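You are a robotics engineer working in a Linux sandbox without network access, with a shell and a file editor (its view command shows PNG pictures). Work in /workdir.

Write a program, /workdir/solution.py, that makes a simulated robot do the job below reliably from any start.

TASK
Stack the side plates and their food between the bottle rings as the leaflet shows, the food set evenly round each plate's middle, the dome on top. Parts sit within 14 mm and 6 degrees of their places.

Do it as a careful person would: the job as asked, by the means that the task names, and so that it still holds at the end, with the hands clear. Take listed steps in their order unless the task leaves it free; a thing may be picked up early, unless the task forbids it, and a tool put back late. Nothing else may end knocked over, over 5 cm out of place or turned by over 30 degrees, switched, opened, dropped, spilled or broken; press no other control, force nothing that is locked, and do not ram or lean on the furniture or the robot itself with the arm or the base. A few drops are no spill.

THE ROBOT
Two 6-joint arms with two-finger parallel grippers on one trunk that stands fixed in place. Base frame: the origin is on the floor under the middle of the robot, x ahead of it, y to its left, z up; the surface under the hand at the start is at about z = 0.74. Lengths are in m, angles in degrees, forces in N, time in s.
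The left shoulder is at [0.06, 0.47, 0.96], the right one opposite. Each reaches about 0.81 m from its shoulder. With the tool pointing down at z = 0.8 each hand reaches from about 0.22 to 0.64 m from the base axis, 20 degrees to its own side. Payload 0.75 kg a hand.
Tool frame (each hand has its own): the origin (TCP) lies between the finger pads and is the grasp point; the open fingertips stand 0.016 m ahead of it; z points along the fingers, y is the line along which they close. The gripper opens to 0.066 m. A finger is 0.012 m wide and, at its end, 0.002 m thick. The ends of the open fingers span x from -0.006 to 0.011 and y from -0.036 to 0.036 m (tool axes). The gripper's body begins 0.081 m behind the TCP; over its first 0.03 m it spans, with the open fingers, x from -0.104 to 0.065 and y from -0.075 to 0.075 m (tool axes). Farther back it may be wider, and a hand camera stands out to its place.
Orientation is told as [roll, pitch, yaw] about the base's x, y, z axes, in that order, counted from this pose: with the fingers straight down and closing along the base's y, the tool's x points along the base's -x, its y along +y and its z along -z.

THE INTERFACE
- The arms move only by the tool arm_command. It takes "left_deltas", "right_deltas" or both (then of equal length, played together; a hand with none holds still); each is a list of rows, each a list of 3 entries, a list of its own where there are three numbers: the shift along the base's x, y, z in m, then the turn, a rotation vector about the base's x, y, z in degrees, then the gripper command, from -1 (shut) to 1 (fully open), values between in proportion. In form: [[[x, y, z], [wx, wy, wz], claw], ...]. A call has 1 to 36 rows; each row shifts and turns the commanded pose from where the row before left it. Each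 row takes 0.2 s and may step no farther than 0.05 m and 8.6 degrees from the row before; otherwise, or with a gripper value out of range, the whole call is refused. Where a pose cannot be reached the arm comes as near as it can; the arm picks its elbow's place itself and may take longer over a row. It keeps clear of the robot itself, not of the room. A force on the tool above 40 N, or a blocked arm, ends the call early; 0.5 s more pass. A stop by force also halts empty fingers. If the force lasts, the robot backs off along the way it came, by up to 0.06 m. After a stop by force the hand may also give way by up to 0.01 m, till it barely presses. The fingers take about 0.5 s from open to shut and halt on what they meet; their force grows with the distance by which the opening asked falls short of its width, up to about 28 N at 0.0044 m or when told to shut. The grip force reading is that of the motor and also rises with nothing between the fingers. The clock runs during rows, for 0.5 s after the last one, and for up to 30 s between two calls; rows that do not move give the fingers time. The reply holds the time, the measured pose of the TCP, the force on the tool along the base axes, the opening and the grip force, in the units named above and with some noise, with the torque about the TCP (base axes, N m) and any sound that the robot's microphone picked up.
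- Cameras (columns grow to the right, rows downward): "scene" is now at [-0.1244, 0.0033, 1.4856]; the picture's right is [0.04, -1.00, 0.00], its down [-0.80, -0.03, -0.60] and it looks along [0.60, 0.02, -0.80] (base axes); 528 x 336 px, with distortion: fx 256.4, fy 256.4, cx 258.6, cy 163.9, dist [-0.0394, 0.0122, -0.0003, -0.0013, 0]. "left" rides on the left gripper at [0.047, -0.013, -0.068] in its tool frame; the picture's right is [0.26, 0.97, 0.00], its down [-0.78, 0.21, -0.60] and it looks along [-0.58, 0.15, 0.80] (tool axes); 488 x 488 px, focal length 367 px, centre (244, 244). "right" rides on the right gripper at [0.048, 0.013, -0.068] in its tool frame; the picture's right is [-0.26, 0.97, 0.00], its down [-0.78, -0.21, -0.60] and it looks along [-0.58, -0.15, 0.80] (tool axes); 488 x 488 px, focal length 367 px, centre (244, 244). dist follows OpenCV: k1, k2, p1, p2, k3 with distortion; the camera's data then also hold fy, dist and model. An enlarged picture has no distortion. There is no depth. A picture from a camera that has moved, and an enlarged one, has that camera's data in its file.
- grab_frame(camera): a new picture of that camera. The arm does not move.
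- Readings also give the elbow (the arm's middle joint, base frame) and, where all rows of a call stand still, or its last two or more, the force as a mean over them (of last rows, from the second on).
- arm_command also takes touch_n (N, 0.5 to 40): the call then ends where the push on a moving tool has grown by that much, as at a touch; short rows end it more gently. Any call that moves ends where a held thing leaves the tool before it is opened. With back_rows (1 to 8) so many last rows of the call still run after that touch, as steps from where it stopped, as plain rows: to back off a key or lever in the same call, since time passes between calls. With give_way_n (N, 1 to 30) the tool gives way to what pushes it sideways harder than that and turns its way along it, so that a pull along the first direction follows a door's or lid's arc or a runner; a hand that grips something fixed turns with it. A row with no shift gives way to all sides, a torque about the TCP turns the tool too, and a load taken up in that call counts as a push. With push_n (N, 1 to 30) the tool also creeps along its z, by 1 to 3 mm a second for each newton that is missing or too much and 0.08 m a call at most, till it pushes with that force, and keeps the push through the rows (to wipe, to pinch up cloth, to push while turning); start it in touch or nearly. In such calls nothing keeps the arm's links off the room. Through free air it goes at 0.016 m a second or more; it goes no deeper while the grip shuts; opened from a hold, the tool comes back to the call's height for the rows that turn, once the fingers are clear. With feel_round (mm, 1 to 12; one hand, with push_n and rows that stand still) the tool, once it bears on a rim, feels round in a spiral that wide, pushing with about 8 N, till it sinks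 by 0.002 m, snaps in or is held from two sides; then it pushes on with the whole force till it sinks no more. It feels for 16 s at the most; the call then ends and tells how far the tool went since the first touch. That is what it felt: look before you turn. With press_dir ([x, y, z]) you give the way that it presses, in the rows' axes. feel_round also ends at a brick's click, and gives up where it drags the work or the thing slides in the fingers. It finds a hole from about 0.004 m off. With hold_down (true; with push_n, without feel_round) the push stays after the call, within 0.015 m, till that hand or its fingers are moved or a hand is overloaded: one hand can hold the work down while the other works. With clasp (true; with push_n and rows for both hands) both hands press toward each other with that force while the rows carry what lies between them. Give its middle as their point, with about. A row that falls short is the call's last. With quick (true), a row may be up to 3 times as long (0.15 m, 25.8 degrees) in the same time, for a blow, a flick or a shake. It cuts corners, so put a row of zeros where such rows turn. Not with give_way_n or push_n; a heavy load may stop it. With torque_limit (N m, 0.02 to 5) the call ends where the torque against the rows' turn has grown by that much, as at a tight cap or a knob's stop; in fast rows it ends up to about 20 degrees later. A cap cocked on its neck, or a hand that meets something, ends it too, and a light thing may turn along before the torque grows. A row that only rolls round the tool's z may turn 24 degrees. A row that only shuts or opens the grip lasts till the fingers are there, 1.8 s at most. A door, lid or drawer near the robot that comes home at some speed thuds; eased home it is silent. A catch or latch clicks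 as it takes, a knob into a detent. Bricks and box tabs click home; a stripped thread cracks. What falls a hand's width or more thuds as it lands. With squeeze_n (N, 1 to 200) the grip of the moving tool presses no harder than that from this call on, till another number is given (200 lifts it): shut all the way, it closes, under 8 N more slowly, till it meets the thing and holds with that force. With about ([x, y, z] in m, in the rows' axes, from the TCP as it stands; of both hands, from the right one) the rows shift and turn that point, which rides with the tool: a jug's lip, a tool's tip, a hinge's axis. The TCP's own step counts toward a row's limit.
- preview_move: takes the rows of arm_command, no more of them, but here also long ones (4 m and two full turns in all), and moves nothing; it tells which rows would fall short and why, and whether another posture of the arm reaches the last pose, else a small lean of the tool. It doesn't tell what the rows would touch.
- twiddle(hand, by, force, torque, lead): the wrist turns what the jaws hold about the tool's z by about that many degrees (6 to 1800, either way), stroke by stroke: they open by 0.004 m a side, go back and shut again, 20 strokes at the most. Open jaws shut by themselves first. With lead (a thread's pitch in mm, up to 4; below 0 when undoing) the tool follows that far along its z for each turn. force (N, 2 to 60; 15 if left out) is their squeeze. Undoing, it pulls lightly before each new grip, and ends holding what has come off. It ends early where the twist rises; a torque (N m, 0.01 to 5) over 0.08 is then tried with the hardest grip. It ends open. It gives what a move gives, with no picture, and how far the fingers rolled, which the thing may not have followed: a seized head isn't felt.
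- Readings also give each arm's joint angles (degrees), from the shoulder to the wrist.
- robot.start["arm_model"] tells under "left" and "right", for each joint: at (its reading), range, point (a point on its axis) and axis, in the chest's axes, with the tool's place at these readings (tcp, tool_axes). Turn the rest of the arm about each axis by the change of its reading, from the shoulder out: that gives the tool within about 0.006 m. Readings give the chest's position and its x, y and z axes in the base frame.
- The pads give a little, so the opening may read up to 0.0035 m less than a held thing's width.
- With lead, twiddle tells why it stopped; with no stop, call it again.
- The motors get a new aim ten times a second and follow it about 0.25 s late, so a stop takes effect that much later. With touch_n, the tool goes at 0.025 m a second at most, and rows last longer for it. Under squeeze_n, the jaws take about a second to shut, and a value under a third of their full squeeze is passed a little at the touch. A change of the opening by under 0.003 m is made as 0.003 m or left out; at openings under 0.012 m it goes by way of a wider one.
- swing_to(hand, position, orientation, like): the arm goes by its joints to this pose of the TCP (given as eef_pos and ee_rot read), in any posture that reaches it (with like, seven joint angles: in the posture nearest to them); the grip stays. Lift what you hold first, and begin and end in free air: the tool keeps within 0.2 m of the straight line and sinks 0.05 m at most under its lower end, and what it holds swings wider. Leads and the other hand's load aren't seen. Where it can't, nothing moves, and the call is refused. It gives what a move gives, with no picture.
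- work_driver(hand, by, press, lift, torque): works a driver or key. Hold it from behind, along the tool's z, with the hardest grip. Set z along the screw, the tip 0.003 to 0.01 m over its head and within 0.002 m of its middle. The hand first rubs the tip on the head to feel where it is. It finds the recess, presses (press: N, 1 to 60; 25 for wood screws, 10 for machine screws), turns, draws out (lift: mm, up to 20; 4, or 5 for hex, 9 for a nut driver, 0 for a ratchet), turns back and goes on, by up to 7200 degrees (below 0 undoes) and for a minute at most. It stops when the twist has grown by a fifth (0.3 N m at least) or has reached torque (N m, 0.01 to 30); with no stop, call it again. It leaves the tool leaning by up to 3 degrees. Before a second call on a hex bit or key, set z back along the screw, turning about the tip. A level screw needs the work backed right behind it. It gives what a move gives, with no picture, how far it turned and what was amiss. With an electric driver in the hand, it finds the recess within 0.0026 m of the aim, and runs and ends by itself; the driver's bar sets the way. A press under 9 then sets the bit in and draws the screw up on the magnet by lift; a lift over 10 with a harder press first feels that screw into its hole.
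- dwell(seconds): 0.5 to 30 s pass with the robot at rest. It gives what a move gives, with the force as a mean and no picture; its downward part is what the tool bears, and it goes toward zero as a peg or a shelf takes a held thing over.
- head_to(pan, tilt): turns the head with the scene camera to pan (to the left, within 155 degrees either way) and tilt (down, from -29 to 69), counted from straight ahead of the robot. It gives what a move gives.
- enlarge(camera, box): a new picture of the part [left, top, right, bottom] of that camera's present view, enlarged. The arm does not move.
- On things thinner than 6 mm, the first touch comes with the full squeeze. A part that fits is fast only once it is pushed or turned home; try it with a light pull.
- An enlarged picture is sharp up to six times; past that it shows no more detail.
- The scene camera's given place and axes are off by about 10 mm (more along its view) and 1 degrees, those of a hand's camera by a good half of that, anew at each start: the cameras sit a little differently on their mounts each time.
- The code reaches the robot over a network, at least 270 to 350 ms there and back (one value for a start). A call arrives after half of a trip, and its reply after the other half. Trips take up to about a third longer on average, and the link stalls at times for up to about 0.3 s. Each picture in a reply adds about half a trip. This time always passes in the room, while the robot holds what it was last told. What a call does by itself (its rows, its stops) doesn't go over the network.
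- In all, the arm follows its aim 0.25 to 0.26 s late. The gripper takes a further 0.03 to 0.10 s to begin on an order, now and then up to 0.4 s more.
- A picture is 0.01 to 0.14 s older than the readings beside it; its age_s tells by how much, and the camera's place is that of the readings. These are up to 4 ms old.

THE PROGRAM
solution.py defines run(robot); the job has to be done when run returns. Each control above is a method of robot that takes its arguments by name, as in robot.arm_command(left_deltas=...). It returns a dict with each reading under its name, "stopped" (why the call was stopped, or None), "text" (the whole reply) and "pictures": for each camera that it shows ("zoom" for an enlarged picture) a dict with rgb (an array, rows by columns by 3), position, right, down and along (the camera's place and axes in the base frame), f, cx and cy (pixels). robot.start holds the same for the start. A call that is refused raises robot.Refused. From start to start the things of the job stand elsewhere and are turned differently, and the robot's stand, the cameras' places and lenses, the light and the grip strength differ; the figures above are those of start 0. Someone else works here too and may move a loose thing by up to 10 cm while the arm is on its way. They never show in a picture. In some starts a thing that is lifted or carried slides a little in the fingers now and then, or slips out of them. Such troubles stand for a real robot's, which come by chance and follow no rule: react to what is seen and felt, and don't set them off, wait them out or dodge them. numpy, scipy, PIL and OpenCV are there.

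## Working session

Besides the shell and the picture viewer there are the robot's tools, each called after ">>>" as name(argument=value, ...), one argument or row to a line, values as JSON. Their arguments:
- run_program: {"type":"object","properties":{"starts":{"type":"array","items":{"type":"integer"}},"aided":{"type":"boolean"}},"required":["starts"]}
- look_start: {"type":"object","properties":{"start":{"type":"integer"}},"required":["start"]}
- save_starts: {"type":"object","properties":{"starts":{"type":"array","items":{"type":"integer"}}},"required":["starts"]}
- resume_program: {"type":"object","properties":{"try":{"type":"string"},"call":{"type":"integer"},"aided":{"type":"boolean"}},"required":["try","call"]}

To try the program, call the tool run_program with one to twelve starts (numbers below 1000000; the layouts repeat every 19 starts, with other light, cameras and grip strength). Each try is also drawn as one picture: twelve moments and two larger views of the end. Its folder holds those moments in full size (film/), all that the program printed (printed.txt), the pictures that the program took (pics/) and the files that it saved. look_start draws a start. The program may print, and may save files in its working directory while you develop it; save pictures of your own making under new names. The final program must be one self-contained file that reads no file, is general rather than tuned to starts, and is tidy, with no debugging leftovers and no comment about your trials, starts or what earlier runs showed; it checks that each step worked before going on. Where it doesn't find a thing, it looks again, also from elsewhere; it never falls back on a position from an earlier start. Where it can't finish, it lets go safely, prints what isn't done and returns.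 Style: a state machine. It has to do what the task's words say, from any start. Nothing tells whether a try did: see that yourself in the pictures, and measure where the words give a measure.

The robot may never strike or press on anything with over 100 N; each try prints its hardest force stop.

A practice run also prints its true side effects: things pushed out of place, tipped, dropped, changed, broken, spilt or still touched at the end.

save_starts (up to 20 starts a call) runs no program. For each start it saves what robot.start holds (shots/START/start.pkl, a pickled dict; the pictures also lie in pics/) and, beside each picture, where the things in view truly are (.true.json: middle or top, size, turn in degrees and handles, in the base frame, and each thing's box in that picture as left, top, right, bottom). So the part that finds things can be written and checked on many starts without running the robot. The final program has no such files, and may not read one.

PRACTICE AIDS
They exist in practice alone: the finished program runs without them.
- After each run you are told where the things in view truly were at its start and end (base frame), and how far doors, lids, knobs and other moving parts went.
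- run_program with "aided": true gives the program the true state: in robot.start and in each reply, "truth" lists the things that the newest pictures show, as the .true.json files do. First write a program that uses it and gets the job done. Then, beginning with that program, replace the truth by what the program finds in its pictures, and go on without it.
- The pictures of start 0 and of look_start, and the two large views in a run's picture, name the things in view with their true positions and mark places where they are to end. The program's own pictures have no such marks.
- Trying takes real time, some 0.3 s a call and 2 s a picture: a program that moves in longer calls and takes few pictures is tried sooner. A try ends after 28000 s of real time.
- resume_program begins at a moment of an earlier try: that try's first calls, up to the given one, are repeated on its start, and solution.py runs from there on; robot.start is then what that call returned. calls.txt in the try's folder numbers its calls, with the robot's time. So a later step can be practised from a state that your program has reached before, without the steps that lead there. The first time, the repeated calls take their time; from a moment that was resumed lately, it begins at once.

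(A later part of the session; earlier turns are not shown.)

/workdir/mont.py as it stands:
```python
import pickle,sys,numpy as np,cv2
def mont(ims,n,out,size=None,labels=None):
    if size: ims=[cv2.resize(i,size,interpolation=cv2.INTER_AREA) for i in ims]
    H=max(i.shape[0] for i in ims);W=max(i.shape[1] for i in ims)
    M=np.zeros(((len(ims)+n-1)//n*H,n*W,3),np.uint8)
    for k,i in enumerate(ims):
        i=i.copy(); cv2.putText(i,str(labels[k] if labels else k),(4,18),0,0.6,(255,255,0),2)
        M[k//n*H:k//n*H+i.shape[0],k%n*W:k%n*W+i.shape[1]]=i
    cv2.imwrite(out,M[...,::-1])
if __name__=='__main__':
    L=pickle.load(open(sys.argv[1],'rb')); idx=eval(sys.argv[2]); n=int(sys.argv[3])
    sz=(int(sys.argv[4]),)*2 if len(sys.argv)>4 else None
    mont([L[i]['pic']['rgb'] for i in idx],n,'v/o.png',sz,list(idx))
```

```bash
cd /workdir; cat src/p3_shapes.py src/p4_vision.py
```

```text
# ---------------------------------------------------------------- the things' shapes

@dataclass
class Rim:
    """A curve that shows as an edge; `facing` hides the points whose side is turned away."""
    cue: str
    points: np.ndarray
    tangents: np.ndarray
    facing: np.ndarray = None


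def rim(cue, path, step=6 * MM, inside=None):
    points, segments = spaced(path, step)
    facing = None if inside is None else unit(points - inside)
    return Rim(cue, points, unit(np.diff(path, axis=0))[segments], facing)


@dataclass(eq=False)
class Shape:
    """What is known of a kind of thing, in a frame at its middle with z up when it rests."""
    name: str
    skin: np.ndarray
    symmetry: int
    rims: list = field(default_factory=list)
    body_cue: str = None
    body: np.ndarray = None

    def __post_init__(self):
        self.rest = -self.skin[:, 2].min()
        self.radius = np.hypot(self.skin[:, 0], self.skin[:, 1]).max()


PLATE_FLOOR = 0.006
BOARD_HEIGHT = 0.010


def bottle_outline(z, scale=1.0):
    return rounded_box(0.0643 * scale, 0.0643 * scale, 0.035 * scale, z)


def plate_shape(name):
    profile = [(0.001, -0.004), (0.082, -0.004), (0.092, 0.010), (0.0955, 0.010), (0.084, -0.010)]
    skin = loft([circle(r, z) for r, z in profile], 2 * MM)
    return Shape(name, skin, 0, [rim('cool', circle(0.0955, 0.0095))])


def ring_shape():
    skin = loft([bottle_outline(-0.03), bottle_outline(0.03)], 2 * MM)
    return Shape('bottle ring', skin, 4, [rim('line', bottle_outline(z)) for z in (-0.029, 0.029)])


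def dome_shape():
    outlines = [bottle_outline(-0.052), bottle_outline(-0.018), bottle_outline(0.006, 0.8),
                circle(0.0205, 0.032), circle(0.0205, 0.052), circle(0.001, 0.052)]
    rims = [rim('line', bottle_outline(-0.051)), rim('cool', circle(0.0205, 0.0515), 4 * MM)]
    return Shape('dome', loft(outlines, 2 * MM), 4, rims)


def board_shape():
    outlines = [rounded_box(0.13, 0.0625, 0.002, z) for z in (-0.005, 0.005)]
    skin = loft(outlines + [rounded_box(0.069, 0.0015, 0.001, 0.005)], 2 * MM)
    return Shape('board', skin, 2, [rim('light', outlines[1], 8 * MM)])


def apple_shape():
    """A wedge that lies on one cut face, with its skin toward +y."""
    core = np.array([0, -15.2, -13.5]) * MM
    angle = np.linspace(0, np.pi, 21)
    along, out = np.r_[25, 28.2 * np.cos(angle), -25], np.r_[2, 9 + 20 * np.sin(angle), 2]
    arcs = [core + np.c_[along, out * np.cos(a), out * np.sin(a)] * MM
            for a in np.linspace(0, 69 * DEG, 9)]
    skin = loft(arcs + [arcs[-1] * X + core], 1.5 * MM)
    crease = rim('yellow', arcs[-1][-2:0:-1], 3 * MM, inside=core)
    return Shape('apple piece', skin, 1, [crease], 'yellow', np.vstack(arcs))


def brownie_shape():
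    outlines = [rounded_box(0.0225 - inset, 0.017 - inset, 0.002, z)[::9]
                for inset, z in [(0.001, -0.013), (0, -0.0115), (0, 0.0115), (0.001, 0.013)]]
    lid = outlines[-1] * [0.3, 0.02, 1]
    return Shape('brownie', loft(outlines + [lid], 1.5 * MM), 2, [], 'brown', np.vstack(outlines))


def pepper_shape():
    """A flattened cone with its stalk toward +x."""
    angle = np.linspace(0, 2 * np.pi, 25)
    profile = [(-30, 2.6), (-27, 6.4), (-14, 10.5), (0, 13), (13.4, 13.6), (18.6, 12), (21.8, 8),
               (22, 2.5), (30, 2)]
    hoops = [np.c_[np.full(25, x), wide * np.cos(angle),
                   0.08 * x + 0.83 * wide * np.sin(angle)] * MM for x, wide in profile]
    return Shape('pepper', loft(hoops, 1.5 * MM), 1, [], 'red', np.vstack(hoops[:-2]))


def finger_shape():
    edge = np.array([[17.1, 56.3, -30], [8.7, 33.2, 15.7], [-3.5, 33.2, 15.7], [-3.5, 34.2, 15.7],
                     [-14.1, 36.4, -20]]) * MM
    paths = [edge, edge[::-1] * [1, -1, 1]]
    return Shape('open fingers', edge, 1, [rim('dark', path, 3 * MM) for path in paths])


NAVY, BLUE, PATTERNED = PLATES = [plate_shape(colour + ' plate')
                                  for colour in ('navy', 'pale blue', 'patterned')]
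APPLE, BROWNIE, PEPPER = FOOD = [apple_shape(), brownie_shape(), pepper_shape()]
RING, DOME, BOARD, FINGERS = ring_shape(), dome_shape(), board_shape(), finger_shape()


class Thing:
    """A thing and its believed pose, kept as a first guess and a fitted offset from it."""

    def __init__(self, shape, frame):
        self.shape = shape
        self.pose = frame

    @property
    def pose(self):
        return nudged(self.guess, self.offset)

    @pose.setter
    def pose(self, frame):
        self.guess, self.offset = frame, np.zeros(6)

    @property
    def centre(self):
        return self.guess[:3, 3] + self.offset[:3]

    def skin(self):
        return apply(self.pose, self.shape.skin)

    def jacobian(self, view):
        return twist_about(self.centre)


# ---------------------------------------------------------------- fitting outlines to pictures

# Each cue turns colour into a value that is high on the thing, with the least edge that counts.
CUES = {
    'cool': (lambda r, g, b: b - r, 3.5),
    'line': (lambda r, g, b: np.minimum(np.minimum(r, g), b), 3.0),
    'yellow': (lambda r, g, b: 100 * (g - b) / (g + b + 20), 2.5),
    'dark': (lambda r, g, b: -60 * np.log(g + 10), 3.5),
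    'red': (lambda r, g, b: 100 * (r - g) / (r + g + 20), 3.0),
    'brown': (lambda r, g, b: 200 * (r - g) / (r + g + 20) - 100 * (g - b) / (g + b + 20)
              - 30 * np.log(g + 10), 4.0),
    'light': (lambda r, g, b: 60 * np.log(g + 10), 1.5),
    'warm': (lambda r, g, b: 100 * (r - b) / (r + b + 20), 3.0),
}
RIM_WIDTH = 0.9 * MM


class View:
    """A picture with the camera that took it. `offset` is this picture's own small error."""

    def __init__(self, picture, rig, joints=None):
        self.rgb = np.ascontiguousarray(picture['rgb'], np.float32)
        self.focal = picture['f']
        self.middle = np.array([picture['cx'], picture['cy']]) - 0.5
        axes = np.column_stack([picture['right'], picture['down'], picture['along']])
        self.told = pose(picture['position'], Rotation.from_matrix(axes).as_matrix())
        self.rig = rig
        self.joints = joints
        if joints is not None:
            self.told = inverse(rig.reading(joints)) @ self.told
        self.offset = np.zeros(6)
        self.clear = np.ones(self.rgb.shape[:2], np.uint8)
        self.cache = {}
        self.refresh()

    def refresh(self):
        self.camera = nudged(self.rig.camera(self), self.offset)

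    def jacobian(self, view):
        return twist_about(self.camera[:3, 3])

    def depth(self, points):
        return (points - self.camera[:3, 3]) @ self.camera[:3, 2]

    def project(self, points):
        local = (points - self.camera[:3, 3]) @ self.camera[:3, :3]
        return self.middle + self.focal * local[..., :2] / np.maximum(local[..., 2:], 0.01)

    def on_level(self, pixels, z):
        """Where the rays through these pixels meet the level plane at height z."""
        rays = np.c_[(pixels - self.middle) / self.focal, np.ones(len(pixels))]
        rays = rays @ self.camera[:3, :3].T
        return self.camera[:3, 3] + rays * (z - self.camera[2, 3]) / rays[:, 2:]

    def sees(self, points):
        return (sample(self.clear, self.project(points), 0) > 0) & (self.depth(points) > 0.02)

    def cover(self, mask, points, value, margin):
        """Paints the outline of a convex set of points, grown by `margin` pixels."""
        points = points[self.depth(points) > 0.008]
        if len(points) > 2:
            hull = cv2.convexHull(np.clip(self.project(points), -9e3, 9e3).astype(np.int32))
            cv2.fillConvexPoly(mask, hull, value)
            cv2.polylines(mask, [hull], True, value, 2 * margin + 1)

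    def cue(self, name):
        return CUES[name][0](*np.moveaxis(self.rgb, 2, 0))

    def features(self, name, blur):
        """Slopes of a cue, or curvatures for thin lines, in units of its least edge."""
        blur = max(1.0, round(blur * 2) / 2)
        if (name, blur) not in self.cache:
            image = cv2.GaussianBlur(self.cue(name), (0, 0), blur) / CUES[name][1]
            if name == 'line':
                orders, gain = [(2, 0), (1, 1), (0, 2)], -blur ** 2 / 4
            else:
                orders, gain = [(1, 0), (0, 1)], np.sqrt(blur) / 8
            self.cache[name, blur] = gain * np.dstack(
                [cv2.Sobel(image, cv2.CV_32F, *order) for order in orders])
        return self.cache[name, blur]


def sample(image, pixels, border=None):
    """The image's values at an array of pixels; `border` is the value outside it."""
    grid = pixels.astype(np.float32).reshape(len(pixels), -1, 2)
    mode = cv2.BORDER_REPLICATE if border is None else cv2.BORDER_CONSTANT
    values = cv2.remap(image, grid, None, cv2.INTER_LINEAR, None, mode, border or 0)
    return values.reshape(pixels.shape[:-1] + image.shape[2:])


def outline(view, shape, frame):
    """The outline in parts: cue, points, and their normals in the picture, toward the thing."""
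    parts = []
    for curve in shape.rims:
        points, tangents = apply(frame, curve.points), curve.tangents @ frame[:3, :3].T
        if curve.facing is not None:
            sight = unit(view.camera[:3, 3] - points)
            shown = (sight * (curve.facing @ frame[:3, :3].T)).sum(1) > 0.15
            points, tangents = points[shown], tangents[shown]
        parts.append((curve.cue, points, tangents))
    if shape.body is not None:
        corners = apply(frame, shape.body)
        order = cv2.convexHull(view.project(corners).astype(np.float32), clockwise=True,
                               returnPoints=False).ravel()
        path = corners[np.r_[order, order[0]]]
        points, segments = spaced(path, 3 * MM)
        parts.append((shape.body_cue, points, unit(np.diff(path, axis=0))[segments]))
    result = []
    for cue, points, tangents in parts:
        if len(points):
            along = unit(view.project(points + tangents * 1e-4) - view.project(points))
            result.append((cue, points, along[:, ::-1] * [1, -1]))
    return result


def across(features, normals):
    """The features' response across an outline; the first axis runs over its points."""
    nx, ny = normals.T
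    weights = normals if features.shape[-1] == 2 else np.c_[nx * nx, 2 * nx * ny, ny * ny]
    return np.einsum('psk,pk->ps', features, weights.astype(np.float32))


class Edges:
    """The picture's edge strength along the normals of a thing's outline in one view."""

    def __init__(self, view, thing, blur):
        self.total = self.count = 0
        strengths, slopes, widths = [], [], []
        zoom = view.focal / max(view.depth(thing.centre), 0.06)
        self.width = max(1.5, blur * zoom)
        self.steps = span(2.5 * self.width + 2, 0.7).astype(np.float32)
        for cue, points, normals in outline(view, thing.shape, thing.pose):
            self.total += len(points)
            seen = view.sees(points)
            if not seen.any():
                continue
            points, normals = points[seen], normals[seen]
            pixels = view.project(points)
            track = pixels[:, None] + self.steps[:, None] * normals[:, None]
            features = view.features(cue, RIM_WIDTH * zoom if cue == 'line' else 0.3 * MM * zoom)
            strength = across(sample(features, track), normals) * sample(view.clear, track, 0)
            strengths.append(np.clip(strength, 0, 7))
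            local = np.c_[normals * view.focal, -((pixels - view.middle) * normals).sum(1)]
            push = local @ view.camera[:3, :3].T / view.depth(points)[:, None]
            slopes.append(np.c_[push, np.cross(points, push)])
        if strengths:
            self.strength, self.slope = np.vstack(strengths), np.vstack(slopes)
            self.count = len(self.slope)

    def match(self, twist):
        """For each point, how surely an edge lies near it after this twist, and where."""
        gap = (self.steps - (self.slope @ twist)[:, None]) / self.width
        weight = self.strength ** 2 * np.exp(-0.5 * gap ** 2)
        peak = weight.max(1)
        trust = peak / (peak + 1) * np.exp(-0.25 * gap[np.arange(self.count), weight.argmax(1)] ** 2)
        return trust, weight @ self.steps / (weight.sum(1) + 1e-9)

    def normal_equations(self, twist):
        trust, shift = self.match(twist)
        weighted = self.slope.T * trust / self.width ** 2
        return weighted @ self.slope, weighted @ shift


def blurs(widest):
    """The shrinking search widths of a fit that starts about this far off."""
    return list(np.geomspace(widest, 0.8 * MM, 2 + int(2 * np.log2(widest / MM)))) + [0.8 * MM]


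def adjust(pairs, spreads, widest):
    """Moves things and cameras till the outlines lie on the edges in each (view, thing) pair.

    `spreads` maps whatever may move to how far its offset is expected to stray from zero.
    """
    ends = np.cumsum([len(spread) for spread in spreads.values()])
    slots = {owner: slice(end - len(spreads[owner]), end) for owner, end in zip(spreads, ends)}
    prior = np.concatenate(list(spreads.values())) ** -2.0
    views = list(dict.fromkeys(view for view, _ in pairs))
    for blur in blurs(widest):
        rigs = {view: view.rig.jacobian(view) for view in views if view.rig in slots}
        terms = []
        for view, thing in pairs:
            edges = Edges(view, thing, blur)
            if edges.count:
                chain = np.zeros((6, len(prior)))
                if thing in slots:
                    chain[:, slots[thing]] = thing.jacobian(view)
                if view in slots:
                    chain[:, slots[view]] = -view.jacobian(view)
                if view in rigs:
                    chain[:, slots[view.rig]] = -rigs[view]
                terms.append((edges, chain))
        pull = -prior * np.concatenate([owner.offset for owner in slots])
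        step = np.zeros(len(prior))
        for _ in range(3):
            matrix, vector = np.diag(prior), pull.copy()
            for edges, chain in terms:
                a, b = edges.normal_equations(chain @ step)
                matrix += chain.T @ a @ chain
                vector += chain.T @ b
            step = np.linalg.solve(matrix, vector)
        for owner, slot in slots.items():
            owner.offset = owner.offset + step[slot]
        for view in views:
            if view in slots or view in rigs:
                view.refresh()


def agreement(views, thing):
    """The share of the visible outline that lies on edges, and the share that is visible."""
    found = count = 0.0
    visible = 0.0
    for view in views:
        edges = Edges(view, thing, 1.0 * MM)
        if edges.count:
            found += edges.match(np.zeros(6))[0].sum()
            count += edges.count
            visible = max(visible, edges.count / edges.total)
    return found / (count + 2), visible


def sweep(view, placed, shifts, step):
    """How well the outlines of these (shape, pose) pairs lie on edges after each shift."""
    score, count = np.zeros(len(shifts), np.float32), 1
    for shape, frame in placed:
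        zoom = view.focal / max(view.depth(frame[:3, 3]), 0.06)
        for cue, points, normals in outline(view, shape, frame):
            count += len(points)
            key = cue, round(max(1.0, step * zoom / 2))
            if (key, 'capped') not in view.cache:
                features = view.features(*key)
                size = np.linalg.norm(features, axis=2, keepdims=True)
                view.cache[key, 'capped'] = features / np.hypot(size, 1.5) * view.clear[..., None]
            for start in range(0, len(shifts), 8000):
                part = slice(start, start + 8000)
                pixels = view.project(points[:, None] + shifts[part])
                score[part] += across(sample(view.cache[key, 'capped'], pixels, 0), normals).sum(0)
    return score / count
```

```bash
cd /workdir; cat src/p5_survey.py lib.py t_surv.py
```

```text
# ---------------------------------------------------------------- finding things

CELL = 2 * MM
MAP_CORNER = np.array([0.0, -1.1])
MAP_SHAPE = (560, 1100)
WALL = 2.0
SURE = {APPLE: 0.42, BOARD: 0.45}
LEVEL = np.r_[0.03, 0.03, 0.3 * MM, 0.1 * DEG, 0.1 * DEG, 20 * DEG]
LOOSE = np.r_[0.03, 0.03, 4 * MM, 15 * DEG, 15 * DEG, 20 * DEG]


class Ground:
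    """A map of how high the table and whatever stands on it reach."""

    def __init__(self, heights):
        self.grown = {0: heights}

    @staticmethod
    def cells(points):
        index = ((points[..., :2] - MAP_CORNER) / CELL).astype(int)
        return index[..., 0].clip(0, MAP_SHAPE[0] - 1), index[..., 1].clip(0, MAP_SHAPE[1] - 1)

    def bearing(self, things):
        heights = self.grown[0].copy()
        for thing in things:
            skin = thing.skin()
            np.maximum.at(heights, self.cells(skin), skin[:, 2])
        return Ground(cv2.morphologyEx(heights, cv2.MORPH_CLOSE, np.ones((2, 2), np.uint8)))

    def height(self, points, margin=0):
        """The greatest height within `margin` of each point."""
        cells = round(margin / CELL)
        if cells not in self.grown:
            disc = cv2.getStructuringElement(cv2.MORPH_ELLIPSE, (2 * cells + 1,) * 2)
            self.grown[cells] = cv2.dilate(self.grown[0], disc)
        return self.grown[cells][self.cells(points)]

    def gap(self, points, margin):
        return (points[..., 2] - self.height(points, margin)).min(-1)

    def supports(self, shape, frame):
        """The heights on which a level thing might lie here, the likeliest first."""
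        under = self.height(apply(frame, shape.skin[::7]))
        heights = []
        for z in np.percentile(under, [50, 20, 80], method='nearest'):
            if z < WALL and all(abs(z - other) > 3 * MM for other in heights):
                heights.append(z)
        return heights or [TABLE_Z]


def top_view(pictures, head, cell=1.25 * MM):
    """Joins pictures of the scene camera into one that looks straight down from its place."""
    position = np.asarray(pictures[0]['position'])
    near, far, side = 0.14, 1.1, 1.05
    size = round((far - near) / cell), round(2 * side / cell)
    view = View({'rgb': np.zeros(size + (3,)), 'f': (position[2] - TABLE_Z) / cell,
                 'cx': (side - position[1]) / cell, 'cy': (far - position[0]) / cell,
                 'position': position, 'right': -Y, 'down': -X, 'along': -Z}, head)
    pixels = np.indices(size)[::-1].reshape(2, -1).T
    table = view.on_level(pixels, TABLE_Z).reshape(size + (3,))
    view.clear[:] = 0
    for picture in pictures:
        part = View(picture, head)
        pixels = part.project(table)
        seen = ((pixels > 1) & (pixels < np.array(part.clear.shape[::-1]) - 2)).all(-1)
        view.rgb[seen] = sample(part.rgb, pixels)[seen]
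        view.clear[seen] = 1
    view.rgb[view.clear == 0] = np.median(view.rgb[view.clear > 0], axis=0)
    return view


def table_colour(view, cue):
    """The value of a cue on the bare table, taken from the region in front of the robot."""
    pixels = view.project(square_grid(0.2, 0.01, X, 2 * Y) + [0.52, 0, TABLE_Z])
    return np.median(sample(view.cue(cue), pixels))


def map_table(view, things):
    """The fixed ground, and where it is bare table. Unknown shapes and surroundings are walls."""
    warmth = cv2.GaussianBlur(view.cue('warm'), (0, 0), 2)
    wood, grey = table_colour(view, 'warm'), np.percentile(warmth[view.clear > 0], 15)
    bare = ((warmth > grey + 0.4 * (wood - grey)) & (view.clear > 0)).astype(np.uint8)
    for thing in things:
        view.cover(bare, thing.skin()[::5], 1, 10)
    places = np.dstack([*(np.indices(MAP_SHAPE) + 0.5) * CELL + MAP_CORNER[:, None, None],
                        np.full(MAP_SHAPE, TABLE_Z)])
    bare = cv2.morphologyEx(sample(bare, view.project(places), 0), cv2.MORPH_OPEN, np.ones((9, 9)))
    _, labels, stats, _ = cv2.connectedComponentsWithStats(bare)
    bare = (labels == 1 + stats[1:, cv2.CC_STAT_AREA].argmax()).astype(np.uint8)
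    top = cv2.fillConvexPoly(np.zeros_like(bare), cv2.convexHull(cv2.findNonZero(bare)), 1)
    standing = cv2.morphologyEx(top & ~bare, cv2.MORPH_OPEN, np.ones((35, 35)))
    front = np.flatnonzero(top.mean(1) > 0.5 * top.mean(1).max())[0] + 25
    room = top.copy()
    room[:front] = top[front:front + 100].max(0)
    heights = np.where((room > 0) & (standing == 0), TABLE_Z, WALL).astype(np.float32)
    return Ground(heights), cv2.distanceTransform(top & ~standing, cv2.DIST_L2, 5) * CELL


def turns_of(shape, step):
    if not shape.symmetry:
        return [0.0]
    period = 2 * np.pi / shape.symmetry
    return np.linspace(0, period, round(period / step), endpoint=False)


def fitted(shape, frame, views, spread, widest=5 * MM):
    thing = Thing(shape, frame)
    adjust([(view, thing) for view in views], {thing: spread}, widest)
    thing.pose = thing.pose
    thing.score, thing.visible = agreement(views, thing)
    return thing


def is_sure(thing):
    return thing.score > SURE.get(thing.shape, 0.55) and thing.visible > 0.2


def level_pose(shape, place, yaw, support):
    return pose([place[0], place[1], support + shape.rest], rotation(yaw * Z))


def best_rest(shape, frame, views, ground):
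    """The best fit near this pose: lying level if that does about as well as lying askew."""
    level = max((fitted(shape, level_pose(shape, frame[:3, 3], heading(frame), z), views, LEVEL)
                 for z in ground.supports(shape, frame)), key=lambda thing: thing.score)
    best = level
    leans = [0 * X] + [20 * DEG * axis for axis in (X, -X, Y, -Y)] * (shape in FOOD)
    for lean in leans:
        start = level.pose @ turn(lean)
        sunk = ground.gap(apply(start, shape.skin[::3]), 0) if lean.any() else 0
        thing = fitted(shape, shifted(start, -Z * np.clip(sunk, -0.015, 0.015)), views, LOOSE)
        resting = abs(ground.gap(thing.skin()[::3], 0)) < 7 * MM
        if resting and thing.score > max(best.score, level.score + 0.07):
            best = thing
    return best


def locate(shape, frame, views, ground, reach):
    """Searches within `reach` of a pose and at every turn, first in views[0], then in all."""
    step = 2 * MM if shape in FOOD else 3 * MM
    shifts = square_grid(reach, step)
    support = ground.supports(shape, frame)[0]
    guesses = []
    for yaw in turns_of(shape, 12 * DEG if shape in FOOD else 6 * DEG):
        start = level_pose(shape, frame[:3, 3], heading(frame) + yaw, support)
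        scores = sweep(views[0], [(shape, start)], shifts, 1.5 * step)
        guesses.append((scores.max(), shifted(start, shifts[scores.argmax()])))
    guesses.sort(key=lambda guess: -guess[0])
    fits = [best_rest(shape, start, views, ground) for _, start in guesses[:3]]
    return max(fits + [fitted(shape, frame, views, LOOSE)] * int(tilt(frame) > 8 * DEG),
               key=lambda thing: thing.score)


def plate_kind(view, frame):
    """Tells the plates apart by the colour of the outer part of their floor."""
    floor = np.vstack([circle(radius, -0.004) for radius in (0.066, 0.072, 0.078)])
    floor = apply(frame, floor)
    red, green, blue = sample(view.rgb, view.project(floor[view.sees(floor)])).T
    dim, middle, bright = np.percentile(green, [15, 50, 85])
    if np.median((blue - red) / (blue + red)) > 0.17 and middle > 75:
        return BLUE
    return PATTERNED if bright > 1.8 * dim + 10 else NAVY


def find_outlines(view, shape, ground, known, support=TABLE_Z):
    """Plates, rings, domes or boards anywhere on the table, other than the known ones."""
    places = square_grid(0.9, 6 * MM) + 0.5 * X
    places = places[(places[:, 0] > 0.2) & (places[:, 0] < 0.9)]
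    places = places[ground.height(places) < WALL]
    yaws = turns_of(shape, 7.5 * DEG)
    scores = np.array([sweep(view, [(shape, level_pose(shape, 0 * X, yaw, support))], places, 5 * MM)
                       for yaw in yaws])
    found = []
    for thing in known:
        scores[:, np.linalg.norm(places[:, :2] - thing.centre[:2], axis=1) < 0.05] = -1
    for _ in range(7):
        which, where = np.unravel_index(scores.argmax(), scores.shape)
        if scores[which, where] < 0.2:
            break
        start = level_pose(shape, places[where], yaws[which], support)
        thing = fitted(shape, start, [view], LOOSE, 4 * MM)
        scores[:, np.linalg.norm(places - places[where], axis=1) < 0.05] = -1
        if is_sure(thing):
            if shape in PLATES:
                thing.shape = plate_kind(view, thing.pose)
            found.append(thing)
    return found


def food_mask(view, shape):
    yellow, red, brown = (cv2.GaussianBlur(view.cue(cue), (0, 0), 0.8) - table_colour(view, cue)
                          for cue in ('yellow', 'red', 'brown'))
    mask = {APPLE: (yellow > 18) & (red < 12), PEPPER: red > 28,
            BROWNIE: (brown > 30) & (red > 0) & (red < 22)}[shape]
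    mask = (mask & (view.clear > 0)).astype(np.uint8)
    return cv2.morphologyEx(mask, cv2.MORPH_OPEN, np.ones((5, 5) if shape is BROWNIE else (2, 2)))


def find_food(view, shape, ground, known):
    """Pieces of one food anywhere on the table or the stack, other than the known ones."""
    mask, found = food_mask(view, shape), []
    for thing in known:
        view.cover(mask, thing.skin()[::5], 0, 3)
    for _ in range(9):
        count, labels, stats, centres = cv2.connectedComponentsWithStats(mask)
        if count < 2 or stats[1:, cv2.CC_STAT_AREA].max() < (25 if shape is APPLE else 150):
            break
        blob = 1 + stats[1:, cv2.CC_STAT_AREA].argmax()
        heights = np.arange(TABLE_Z + 0.2, TABLE_Z, -2 * MM)
        ray = np.vstack([view.on_level(centres[[blob]], z) for z in heights])
        under = ground.height(ray)
        place = ray[np.argmax((ray[:, 2] < under + 0.016) & (under < WALL) | (heights < 0.755))]
        thing = None
        if ground.height(place) < WALL:
            reach = min(0.05, 0.012 + stats[blob, 2:4].max() * 0.4 * MM)
            thing = locate(shape, pose(place), [view], ground, reach)
        before = mask.sum()
        if thing and is_sure(thing):
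            view.cover(mask, thing.skin()[::5], 0, 3)
        if before - mask.sum() > 15:
            found.append(thing)
        else:
            mask[labels == blob] = 0
    return found
"dev loader: the program's parts as one namespace, plus drawing and log helpers"
import glob,pickle,json,os,sys,time
for _f in sorted(glob.glob('/workdir/src/p*.py')): exec(compile(open(_f).read(),_f,'exec'))
from mont import mont
np.set_printoptions(precision=4,suppress=True,linewidth=190)
NAMES={'navy':NAVY,'pale blue':BLUE,'patterned':PATTERNED,'ring':RING,'dome':DOME,'apple':APPLE,'brownie':BROWNIE,'pepper':PEPPER,'board':BOARD}
def shape_of(name):
    for k,v in NAMES.items():
        if k in name: return v
def true_things(truth):
    return [Thing(shape_of(t['name']),pose(t['centre'],rotation(Z*t['yaw']*DEG))) for t in truth if shape_of(t['name'])]
def full_truth(s):
    T={}
    for c in('scene','left','right'):
        for t in json.load(open(f'/workdir/shots/{s%19}/pics/000_{c}.true.json'))['things']: T[(t['name'],tuple(t['centre']))]=t
    return list(T.values())
def joints_of(arm,read):
    R=Rotation.from_euler('xyz',read[arm.name+'_ee_rot'],degrees=True).as_matrix()@DOWN
    return arm.solve(pose(read[arm.name+'_eef_pos'],R))
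def hand_view(arm,l):
    arm.joints=joints_of(arm,l['read']); arm.opening=l['read'][arm.name+'_width']
    v=View(l['pic'],arm,arm.joints)
    for b in arm.blocks()[4:8]: v.cover(v.clear,b,0,12)
    return v
def draw(view,things,k=1,mask=True):
    im=view.rgb.copy()
    if mask: im[view.clear==0]=im[view.clear==0]*.6+[50,0,50]
    im=cv2.resize(im.clip(0,255).astype(np.uint8),None,fx=k,fy=k,interpolation=cv2.INTER_CUBIC)
    for t in things:
        if view.depth(t.centre)<.02: continue
        for cue,P,N in outline(view,t.shape,t.pose):
            for u,n in zip((view.project(P)+.5)*k-.5,N):
                if np.abs(u).max()<5000: cv2.line(im,tuple((u*16).astype(int)),tuple(((u+n*2)*16).astype(int)),(0,255,0),max(1,int(k)),cv2.LINE_AA,4)
    return im
from lib import *
SS=[0,4,11,20,21,22,24,25,26,27,28,29]
def err(t,T):
    c=[u for u in T if u.shape is t.shape]
    if not c: return None
    u=min(c,key=lambda u:np.linalg.norm(u.centre-t.centre)); return (t.centre-u.centre)*1000,(wrapped(heading(t.pose)-heading(u.pose),2*np.pi/t.shape.symmetry)/DEG if t.shape.symmetry else 0)
def survey(s,verbose=True):
    L=pickle.load(open(f'runs/007_start{s}/log.pkl','rb')); head=Head(); t0=time.time()
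    v=top_view([L[i]['pic'] for i in(0,1,3,2)],head); T=true_things(full_truth(s))
    flat=Ground(np.full(MAP_SHAPE,TABLE_Z,np.float32)); things=[]
    for sh in(NAVY,RING,DOME,BOARD):
        f=find_outlines(v,sh,flat,[]); things+=f
    if verbose: print(s,'%.1fs'%(time.time()-t0),[(t.shape.name[:5],round(float(t.score),2)) for t in things])
    return L,head,v,things,T,flat
if __name__=='__main__':
  ims=[]
  for s in SS[int(sys.argv[1])::2]:
    L,head,v,things,T,flat=survey(s)
    ims.append(draw(v,things)[150:700])
  mont(ims,2,f'v/o{sys.argv[1]}.png',(1000,327))
```

```bash
cd /workdir; cat t_cal4.py t_shape0.py t_shape1.py t_shape2.py explib.py e5.py mont.py; head -c 5000 v/all.txt
```

```text
from lib import *
def align(view,things):
    "coarse camera search"
    best=(-1,None); c=view.camera; near=[t for t in things if view.sees(apply(t.pose,t.shape.rims[0].points)).any()]
    shifts=square_grid(.04,.002,c[:3,0],c[:3,1])
    for roll in span(4*DEG,2*DEG):
        for fw in(-.015,0,.015):
            view.offset=np.r_[c[:3,2]*fw,c[:3,2]*roll]; view.refresh()
            s=sweep(view,[(t.shape,t.pose) for t in near],shifts,.003); j=s.argmax()
            if s[j]>best[0]: best=(s[j],view.offset-np.r_[shifts[j],0,0,0])
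    view.offset=best[1]; view.refresh()
    adjust([(view,t) for t in near],{view:np.r_[[.03]*3,[.1]*3]},.006)
    return near
if __name__=='__main__':
  out={}
  for s in(0,4,11):
    L=pickle.load(open(f'runs/006_start{s}/log.pkl','rb')); things=[t for t in true_things(full_truth(s)) if t.shape in PLATES+[RING,DOME]]
    for arm in(Arm('left',1),Arm('right',-1)):
        t0=time.time(); views=[hand_view(arm,l) for l in L if l['cam']==arm.name]; pairs=[]
        for v in views[:10]:
            near=align(v,things); pairs+=[(v,t) for t in near]
            print('%.2f'%np.mean([agreement([v],t)[0] for t in near]),end=' ')
        print(time.time()-t0)
        if s==0 and arm.side<0: mont([draw(v,things) for v in views[:10]],5,'v/o.png',(400,400))
from t_cal4 import *
VS=np.r_[[.0007]*3,[.1*DEG]*3]
out={}
for s in(0,4,11):
    L=pickle.load(open(f'runs/006_start{s}/log.pkl','rb')); things=[t for t in true_things(full_truth(s)) if t.shape in PLATES+[RING,DOME]]
    for arm in(Arm('left',1),Arm('right',-1)):
        LL=[l for l in L if l['cam']==arm.name]; pairs=[]; views=[]
        for i,l in enumerate(LL):
            v=hand_view(arm,l); near=align(v,things); pairs+=[(v,t) for t in near]; views.append(v)
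            v.found=v.camera.copy(); v.cache={}
            for it in range(2):
                A=np.diag(Arm.SPREAD**-2.); b=-arm.offset*Arm.SPREAD**-2.
                for w in views:
                    w.offset=np.zeros(6); w.refresh(); J=np.linalg.solve(twist_about(w.camera[:3,3]),arm.jacobian(w)); W=np.r_[[.003]*3,[.5*DEG]*3]**-2.
                    A+=J.T*W@J; b+=J.T*W@twist_between(w.camera,w.found)
                arm.offset+=np.linalg.solve(A,b)
        for w in views: w.refresh(); w.offset=twist_between(w.camera,w.found); w.refresh()
        adjust(pairs,{arm:Arm.SPREAD,**{v:VS for v in views}},.002)
        o=np.array([v.offset for v in views]); print(s,arm.name,(arm.offset/np.r_[[DEG]*12,[MM]*3,[DEG]*3,[MM]*3,[DEG]*3]).round(1),(o.std(0)/np.r_[[MM]*3,[DEG]*3]).round(2))
        out[s,arm.name]=(arm.offset,[v.offset for v in views])
pickle.dump(out,open('v/cal2.pkl','wb'))
from t_cal4 import *
from scipy.optimize import minimize
C=pickle.load(open('v/cal2.pkl','rb'))
def finger_view(arm,LL):
    pic=dict(LL[0]['pic']); pic['rgb']=np.percentile([l['pic']['rgb'] for l in LL],75,axis=0)
    v=View(pic,arm,joints_of(arm,LL[0]['read'])); v.joints=None; v.refresh(); return v
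if __name__=='__main__':
  FV=[]
  for s in(0,4,11):
    L=pickle.load(open(f'runs/006_start{s}/log.pkl','rb'))
    for arm in(Arm('left',1),Arm('right',-1)):
        arm.offset=C[s,arm.name][0]; FV.append(finger_view(arm,[l for l in L if l['cam']==arm.name]))
  from scipy.optimize import least_squares
  p=np.array((3.0, -8.0, 33.0, 16.0, 25.0, 33.0, -17.0, 46.0)); p0=p.copy()
  def verts(p,sy):
    xa, xb, yi, zt, xa2, yi2, xb2, yo2 = p
    return np.array([[xa2, yi2, -40], [xa, yi, zt], [xb, yi, zt], [xb, yi + 1.0, zt],[xb2, yo2, -20]])*[1,sy,1]*MM
  D=np.zeros((6,6))
  for blur in(.004,.003,.002,.001,.0005,.0005):
    data=[]
    for i,v in enumerate(FV):
        t=Thing(finger_shape(p),np.eye(4)); v.offset=D[i]; v.refresh(); e=Edges(v,t,blur); tr,sh=e.match(np.zeros(6))
        sh=e.steps[(e.strength**2*np.exp(-.5*(e.steps/e.width)**2)).argmax(1)] if blur>.0005 else sh
        U=np.vstack([(v.project(P)[v.sees(P)]) for c,P,N in outline(v,t.shape,t.pose)]); N=np.vstack([N[v.sees(P)] for c,P,N in outline(v,t.shape,t.pose)])
        data.append((U+N*sh[:,None],tr))
    def res(x):
        r=[]
        for i,v in enumerate(FV):
            v.offset=x[8+6*i:14+6*i]*np.r_[[MM]*3,[DEG]*3]; v.refresh(); cs,tr=data[i]; DD=[]
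            for sy in(-1,1):
                u=v.project(verts(x[:8],sy))
                for a,b in zip(u[:-1],u[1:]):
                    t=np.clip((cs-a)@(b-a)/((b-a)@(b-a)),0,1); e=cs-a-t[:,None]*(b-a); DD.append(np.linalg.norm(e,axis=1)*np.sign(e@[(b-a)[1],-(b-a)[0]]))
            DD=np.array(DD); r.append(DD[np.abs(DD).argmin(0),np.arange(len(cs))]*tr*.7)
        return np.r_[np.concatenate(r),(x[8:].reshape(-1,6)/[.5,.5,.7,.1,.1,.6]).ravel(),(x[:8]-p0)/10]
    sol=least_squares(res,np.r_[p,(D/np.r_[[MM]*3,[DEG]*3]).ravel()],loss='soft_l1'); p=sol.x[:8]; D=sol.x[8:].reshape(6,6)*np.r_[[MM]*3,[DEG]*3]
    print(p.round(1),sol.cost,[d[1].mean().round(2) for d in data])
  print(sol.x[8:].reshape(6,6).round(2))
  mont([draw(v,[Thing(finger_shape(p),np.eye(4))]) for v in FV],3,'v/o.png',(400,400))
from t_cal4 import *
C=pickle.load(open('v/cal2.pkl','rb'))
def food_pairs(shape,maxd=.27):
    out=[]
    for s,run in((0,'004'),(0,'006'),(4,'006'),(11,'006')):
        L=pickle.load(open(f'runs/{run}_start{s}/log.pkl','rb')); tr=full_truth(s); things=true_things(tr); tilts=[t['tilt'] for t in tr if shape_of(t['name'])]
        for arm in(Arm('left',1),Arm('right',-1)):
            arm.offset=C[s,arm.name][0]
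            for i,l in enumerate([l for l in L if l['cam']==arm.name]):
                if l.get('zoom'): continue
                v=hand_view(arm,l)
                if run=='006': v.offset=C[s,arm.name][1][i]; v.refresh()
                for t,ti in zip(things,tilts):
                    if t.shape is shape and ti<6 and v.depth(t.centre)<maxd and v.sees(apply(t.pose,shape.body)).mean()>.9: out.append((v,t))
    return out
def crop(v,t,k=3,r=.05):
    u=v.project(t.centre); w=int(r*v.focal/v.depth(t.centre)); im=draw(v,[t],k); c=(u*k).astype(int)
    im=cv2.copyMakeBorder(im,600,600,600,600,0); return cv2.resize(im[c[1]+600-w*k:c[1]+600+w*k,c[0]+600-w*k:c[0]+600+w*k],(250,250),interpolation=cv2.INTER_AREA)
if __name__=='__main__':
    ims=[]
    for sh in FOOD:
        P=food_pairs(sh); print(sh.name,len(P),np.mean([agreement([v],t)[0] for v,t in P]))
        P=P[::max(1,len(P)//7)][:7]; ims+=[crop(v,t) for v,t in P]+[np.zeros((250,250,3),np.uint8)]*(7-len(P))
    mont(ims,7,'v/o.png')
import numpy as np, cv2, pickle
from scipy.spatial.transform import Rotation as Ro
np.set_printoptions(precision=4,suppress=True,linewidth=170)
R0=np.diag([-1.,1,-1])
def rv(v): return Ro.from_rotvec(np.radians(v)).as_matrix()
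def tov(R): return np.degrees(Ro.from_matrix(R).as_rotvec())
def rpy(a): return Ro.from_euler('xyz',a,degrees=True).as_matrix()@R0
def Rz(a): return rv([0,0,a])
def Ry(a): return rv([0,a,0])
def Rx(a): return rv([a,0,0])
SG={'left':-1,'right':1}
def shoulder(h): return np.array([0.06,-0.47*SG[h],0.96])
def fk(h,q):
    s=SG[h]
    R=Rz(s*q[0])@Ry(q[1]); p=shoulder(h)+R@[0.0596,0,0.3]
    R=R@Ry(q[3]); p=p+R@[0,0,0.3]
    R=R@Rz(s*q[4])@Ry(q[5])@Rz(s*q[6])
    return p+R@[0,0,0.1997],R
def ik(h,p,R):
    s=SG[h]; W=np.array(p)-R[:,2]*0.1997-shoulder(h)
    q1=np.degrees(np.arctan2(W[1],W[0])); r=np.hypot(W[0],W[1]); d=np.hypot(r,W[2])
    L1=np.hypot(0.0596,0.3); a0=np.degrees(np.arctan2(0.0596,0.3))
    c=(d*d-L1*L1-0.09)/(2*L1*0.3)
    if abs(c)>1: return None
    e=np.arccos(c)
    t1=np.degrees(np.arctan2(r,W[2])-np.arctan2(0.3*np.sin(e),L1+0.3*np.cos(e)))
    q2=t1-a0; q4=np.degrees(e)+a0
    a,b,c=Ro.from_matrix((Rz(q1)@Ry(q2+q4)).T@R).as_euler('ZYZ',degrees=True)
    return np.array([s*q1,q2,0,q4,s*a,b,s*c])
CAMP={'left':np.array([0.0474,-0.0128,-0.0677]),'right':np.array([0.0474,0.0128,-0.0677])}
class X:
    def __init__(s,robot):
        s.r=robot; s.last=dict(robot.start); s.grip={'left':1.,'right':1.}; s.log=[]; s.truth=robot.start.get('truth')
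    def upd(s,r):
        s.last.update({k:v for k,v in r.items() if k!='pictures'})
        if r.get('truth'): s.truth=r['truth']
        if r.get('stopped'): print('STOPPED',r['stopped'])
        return r
    def pose(s,h): return np.array(s.last[h+'_eef_pos']),rpy(s.last[h+'_ee_rot'])
    def q(s,h): return np.array(s.last[h+'_joint angles'])
    def rows(s,h,p,R,step=0.03,ang=7,hold=0):
        p0,Rr=s.pose(h); d=np.array(p)-p0; w=tov(R@Rr.T)
        n=int(max(1,np.ceil(np.linalg.norm(d)/step),np.ceil(np.linalg.norm(w)/ang)))
        return [[(d/n).tolist(),(w/n).tolist(),s.grip[h]]]*n+[[[0,0,0],[0,0,0],s.grip[h]]]*hold
    def send(s,h,rows,**k):
        for i in range(0,len(rows),36):
            r=s.upd(s.r.arm_command(**{h+'_deltas':rows[i:i+36]},**k))
            if r['stopped']: break
        return r
    def go(s,h,p,R,fix=0,step=0.03,ang=7,hold=1,**k):
        if ik(h,p,R) is None: print('UNREACH',h,p)
        r=s.send(h,s.rows(h,p,R,step,ang,hold),**k)
        for i in range(fix): r=s.send(h,s.rows(h,p,R,step,ang,hold),**k)
        return r
    def claw(s,h,g,n=1,**k):
        s.grip[h]=g
        return s.send(h,[[[0,0,0],[0,0,0],g]]*n,**k)
    def snap(s,c,tag=''):
        r=s.r.grab_frame(camera=c)
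        if r.get('truth'): s.truth=r['truth']
        p=r['pictures'][c]; s.log.append(dict(tag=tag,cam=c,pic=p,read={k:v for k,v in s.last.items() if k not in('pictures','text','truth')},truth=r.get('truth')))
        return p
    def zoom(s,c,box,tag=''):
        r=s.r.enlarge(camera=c,box=[int(round(b)) for b in box])
        p=r['pictures']['zoom']; s.log.append(dict(tag=tag,cam=c,zoom=True,pic=p,read={k:v for k,v in s.last.items() if k not in('pictures','text','truth')},truth=r.get('truth')))
        return p
    def save(s): pickle.dump(s.log,open('log.pkl','wb'))
    def find(s,name): return [t for t in s.truth if name in t['name']]
def proj(p,P):
    d=np.asarray(P,float)-p['position']; z=d@p['along']
    return np.stack([p['cx']+p['f']*(d@p['right'])/z, p['cy']+p['f']*(d@p['down'])/z],-1)
def aim(h,target,dist,yaw,pitch):
    "tool pose whose camera looks at target from dist; pitch>0 = tool tips outward along yaw"
    R=Rz(yaw)@Ry(-pitch)@R0
    al=R@np.array([-0.5765,-0.153*SG[h],0.8025])
    return np.array(target)-al*dist-R@CAMP[h],R
def run(robot):
    x=X(robot); h='right'; rng=np.random.default_rng(1); LOG=[]
    def do(p,R,tag,hold=1,step=0.03):
        rows=x.rows(h,p,R,hold=hold,step=step); r=x.send(h,rows)
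        LOG.append(dict(tag=tag,rows=rows,p=np.array(p),R=R,read={k:v for k,v in r.items() if k not in('pictures',)}))
    LOG.append(dict(tag='start',rows=[],read={k:v for k,v in robot.start.items() if k not in('pictures',)}))
    for k in range(10):
        r=rng.uniform(.38,.58); a=np.radians(rng.uniform(0,50)); p=shoulder(h)+[r*np.cos(a),r*np.sin(a),0.01]
        R=Rz(rng.uniform(-50,70))@Ry(rng.uniform(-12,12))@Rx(rng.uniform(-12,12))@R0
        for i in range(4): do(p,R,f'go{i}')
        if k%3==0:
            for d in(1,3):
                rr=x.upd(robot.dwell(seconds=d)); LOG.append(dict(tag='dwell',rows=[],p=p,R=R,read={k:v for k,v in rr.items() if k!='pictures'}))
        p=p-[0,0,.06]
        for i in range(4): do(p,R,f'down{i}',step=0.012)
        p=p+np.r_[rng.normal(0,.004,2),0]
        for i in range(3): do(p,R,f'side{i}')
        do(p+[0,0,.06],R,'up')
    pickle.dump(LOG,open('servo.pkl','wb'))
import pickle,sys,numpy as np,cv2
def mont(ims,n,out,size=None,labels=None):
    if size: ims=[cv2.resize(i,size,interpolation=cv2.INTER_AREA) for i in ims]
    H=max(i.shape[0] for i in ims);W=max(i.shape[1] for i in ims)
    M=np.zeros(((len(ims)+n-1)//n*H,n*W,3),np.uint8)
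    for k,i in enumerate(ims):
        i=i.copy(); cv2.putText(i,str(labels[k] if labels else k),(4,18),0,0.6,(255,255,0),2)
        M[k//n*H:k//n*H+i.shape[0],k%n*W:k%n*W+i.shape[1]]=i
    cv2.imwrite(out,M[...,::-1])
if __name__=='__main__':
    L=pickle.load(open(sys.argv[1],'rb')); idx=eval(sys.argv[2]); n=int(sys.argv[3])
    sz=(int(sys.argv[4]),)*2 if len(sys.argv)>4 else None
    mont([L[i]['pic']['rgb'] for i in idx],n,'v/o.png',sz,list(idx))
start 0
    navy side plat [0.574, -0.143, 0.75] [0.191, 0.191, 0.02] -88.0 0 [0.74, 0.76] 
    pale blue side [0.58, 0.109, 0.75] [0.191, 0.191, 0.02] -91.0 0 [0.74, 0.76] 
    patterned side [0.69, -0.382, 0.75] [0.191, 0.191, 0.02] -89.0 0 [0.74, 0.76] 
    bottle ring    [0.46, 0.328, 0.77] [0.13, 0.13, 0.06] -84.0 0 [0.74, 0.8] 
    bottle ring    [0.372, 0.134, 0.77] [0.13, 0.13, 0.06] -93.0 0 [0.74, 0.8] 
    bottle dome    [0.447, -0.439, 0.792] [0.13, 0.13, 0.104] 107.0 0 [0.74, 0.844] 
    apple piece    [0.407, -0.063, 0.764] [0.056, 0.029, 0.027] -94.0 0 [0.75, 0.777] 
    apple piece    [0.351, -0.065, 0.764] [0.056, 0.029, 0.027] -94.0 0 [0.75, 0.777] 
    apple piece    [0.412, -0.148, 0.764] [0.056, 0.029, 0.027] -88.0 0 [0.75, 0.777] 
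    brownie        [0.299, -0.131, 0.758] [0.045, 0.034, 0.026] 86.0 20 [0.74, 0.776] 
    brownie        [0.433, -0.294, 0.76] [0.045, 0.034, 0.026] -157.0 18 [0.74, 0.78] 
    mini pepper    [0.354, -0.215, 0.761] [0.06, 0.028, 0.022] 5.0 5 [0.747, 0.775] 
    mini pepper    [0.311, -0.295, 0.752] [0.06, 0.028, 0.022] 112.0 39 [0.732, 0.773] 
    snack board    [0.381, -0.154, 0.745] [0.26, 0.125, 0.01] -88.0 0 [0.74, 0.75] 
start 1
    navy side plat [0.608, -0.136, 0.75] [0.191, 0.191, 0.02] -98.0 0 [0.74, 0.76] 
    pale blue side [0.603, 0.184, 0.75] [0.191, 0.191, 0.02] 95.0 0 [0.74, 0.76] 
    patterned side [0.593, -0.416, 0.75] [0.191, 0.191, 0.02] -97.0 0 [0.74, 0.76] 
    bottle ring    [0.392, 0.276, 0.77] [0.13, 0.13, 0.06] -88.0 0 [0.74, 0.8] 
    bottle ring    [0.383, 0.106, 0.77] [0.13, 0.13, 0.06] 93.0 0 [0.74, 0.8] 
    bottle dome    [0.388, -0.404, 0.792] [0.13, 0.13, 0.104] -79.0 0 [0.74, 0.844] 
    apple piece    [0.419, -0.042, 0.764] [0.056, 0.029, 0.027] -102.0 0 [0.75, 0.777] 
    apple piece    [0.363, -0.036, 0.764] [0.056, 0.029, 0.027] -102.0 0 [0.75, 0.777] 
    apple piece    [0.411, -0.126, 0.764] [0.056, 0.029, 0.027] -97.0 0 [0.75, 0.777] 
    brownie        [0.303, -0.105, 0.758] [0.045, 0.034, 0.026] -105.0 18 [0.74, 0.777] 
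    brownie        [0.402, -0.216, 0.763] [0.045, 0.034, 0.026] -91.0 0 [0.75, 0.776] 
    mini pepper    [0.344, -0.184, 0.761] [0.06, 0.028, 0.022] -3.0 5 [0.747, 0.775] 
    mini pepper    [0.339, -0.232, 0.761] [0.06, 0.028, 0.022] 0.0 5 [0.747, 0.775] 
    snack board    [0.38, -0.128, 0.745] [0.26, 0.125, 0.01] -96.0 0 [0.74, 0.75] 
start 2
    navy side plat [0.579, -0.071, 0.75] [0.191, 0.191, 0.02] -4.0 0 [0.74, 0.76] 
    pale blue side [0.585, 0.209, 0.75] [0.191, 0.191, 0.02] -84.0 0 [0.74, 0.76] 
    patterned side [0.572, -0.363, 0.75] [0.191, 0.191, 0.02] -94.0 0 [0.74, 0.76] 
    bottle ring    [0.379, 0.326, 0.77] [0.13, 0.13, 0.06] -117.0 0 [0.74, 0.8] 
    bottle ring    [0.384, 0.12, 0.77] [0.13, 0.13, 0.06] -98.0 0 [0.74, 0.8] 
    bottle dome    [0.383, -0.383, 0.792] [0.13, 0.13, 0.104] -94.0 0 [0.74, 0.844] 
    apple piece    [0.412, -0.015, 0.764] [0.056, 0.029, 0.027] -95.0 0 [0.75, 0.777] 
    apple piece    [0.356, -0.015, 0.764] [0.056, 0.029, 0.027] -95.0 0 [0.75, 0.777] 
    apple piece    [0.414, -0.1, 0.764] [0.056, 0.029, 0.027] -90.0 0 [0.75, 0.777] 
    brownie        [0.353, -0.1, 0.763] [0.045, 0.034, 0.026] -90.0 0 [0.75, 0.776] 
    brownie        [0.374, -0.229, 0.763] [0.045, 0.034, 0.026] 173.0 0 [0.75, 0.776] 
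    mini pepper    [0.309, -0.212, 0.754] [0.06, 0.028, 0.022] -90.0 49 [0.732, 0.775] 
    mini pepper    [0.295, -0.057, 0.751] [0.06, 0.028, 0.022] -91.0 5 [0.737, 0.765] 
    snack board    [0.383, -0.105, 0.745] [0.26, 0.125, 0.01] -90.0 0 [0.74, 0.75] 
start 3
    navy side plat [0.578, -0.093, 0.75] [0.191, 0.191, 0.02] -94.0 0 [0.74, 0.76] 
    pale blue side [0.579, 0.137, 0.75] [0.191, 0.191, 0.02] -88.0 0 [0.74, 0.76] 
    patterned side [0.597, -0.341, 0.75] [0.191, 0.191, 0.02] -117.0 0 [0.74, 0.76] 
    bottle ring    [0.422, 0.318, 0.77] [0.13, 0.13, 0.06] -90.0 0 [0.74, 0.8] 
    bottle ring    [0.386, 0.111, 0.77] [0.13, 0.13, 0.06] -90.0 0 [0.74, 0.8] 
    bottle dome    [0.378, -0.422, 0.792] [0.13, 0.13, 0.104] -96.0 0 [0.74, 0.844] 
    apple piece    [0.412, -0.065, 0.764] [0.056, 0.029, 0.027] -95.0 0 [0.75, 0.777] 
    apple piece    [0.356, -0.065, 0.764] [0.056, 0.029, 0.027] -95.0 0 [0.75, 0.777] 
    apple piece    [0.414, -0.15, 0.764] [0.056, 0.029, 0.027] -90.0 0 [0.75, 0.777] 
    brownie        [0.353, -0.15, 0.763] [0.045, 0.034, 0.026] -90.0 0 [0.75, 0.776] 
    brownie        [0.429, -0.264, 0.763] [0.045, 0.034, 0.026] -71.0 0 [0.75, 0.776] 
    mini pepper    [0.297, -0.166, 0.751] [0.06, 0.028, 0.022] 91.0 5 [0.737, 0.765] 
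    mini pepper    [0.331, -0.276, 0.761] [0.06, 0.028, 0.022] -73.0 5 [0.747, 0.775] 
    snack board    [0.383, -0.155, 0.745] [0.26, 0.125, 0.01] -90.0 0 [0.74, 0.75] 
start 4
    navy side plat [0.591, 0.033, 0.75] [0.191, 0.191, 0.02] -71.0 0 [0.74, 0.76] 
    pale blue side [0.592, 0.299, 0.75] [0.191, 0.191, 0.02] -77.0 0 [0.74, 0.76] 
    patterned side [0.589, -0.245, 0.75] [0.191, 0
```

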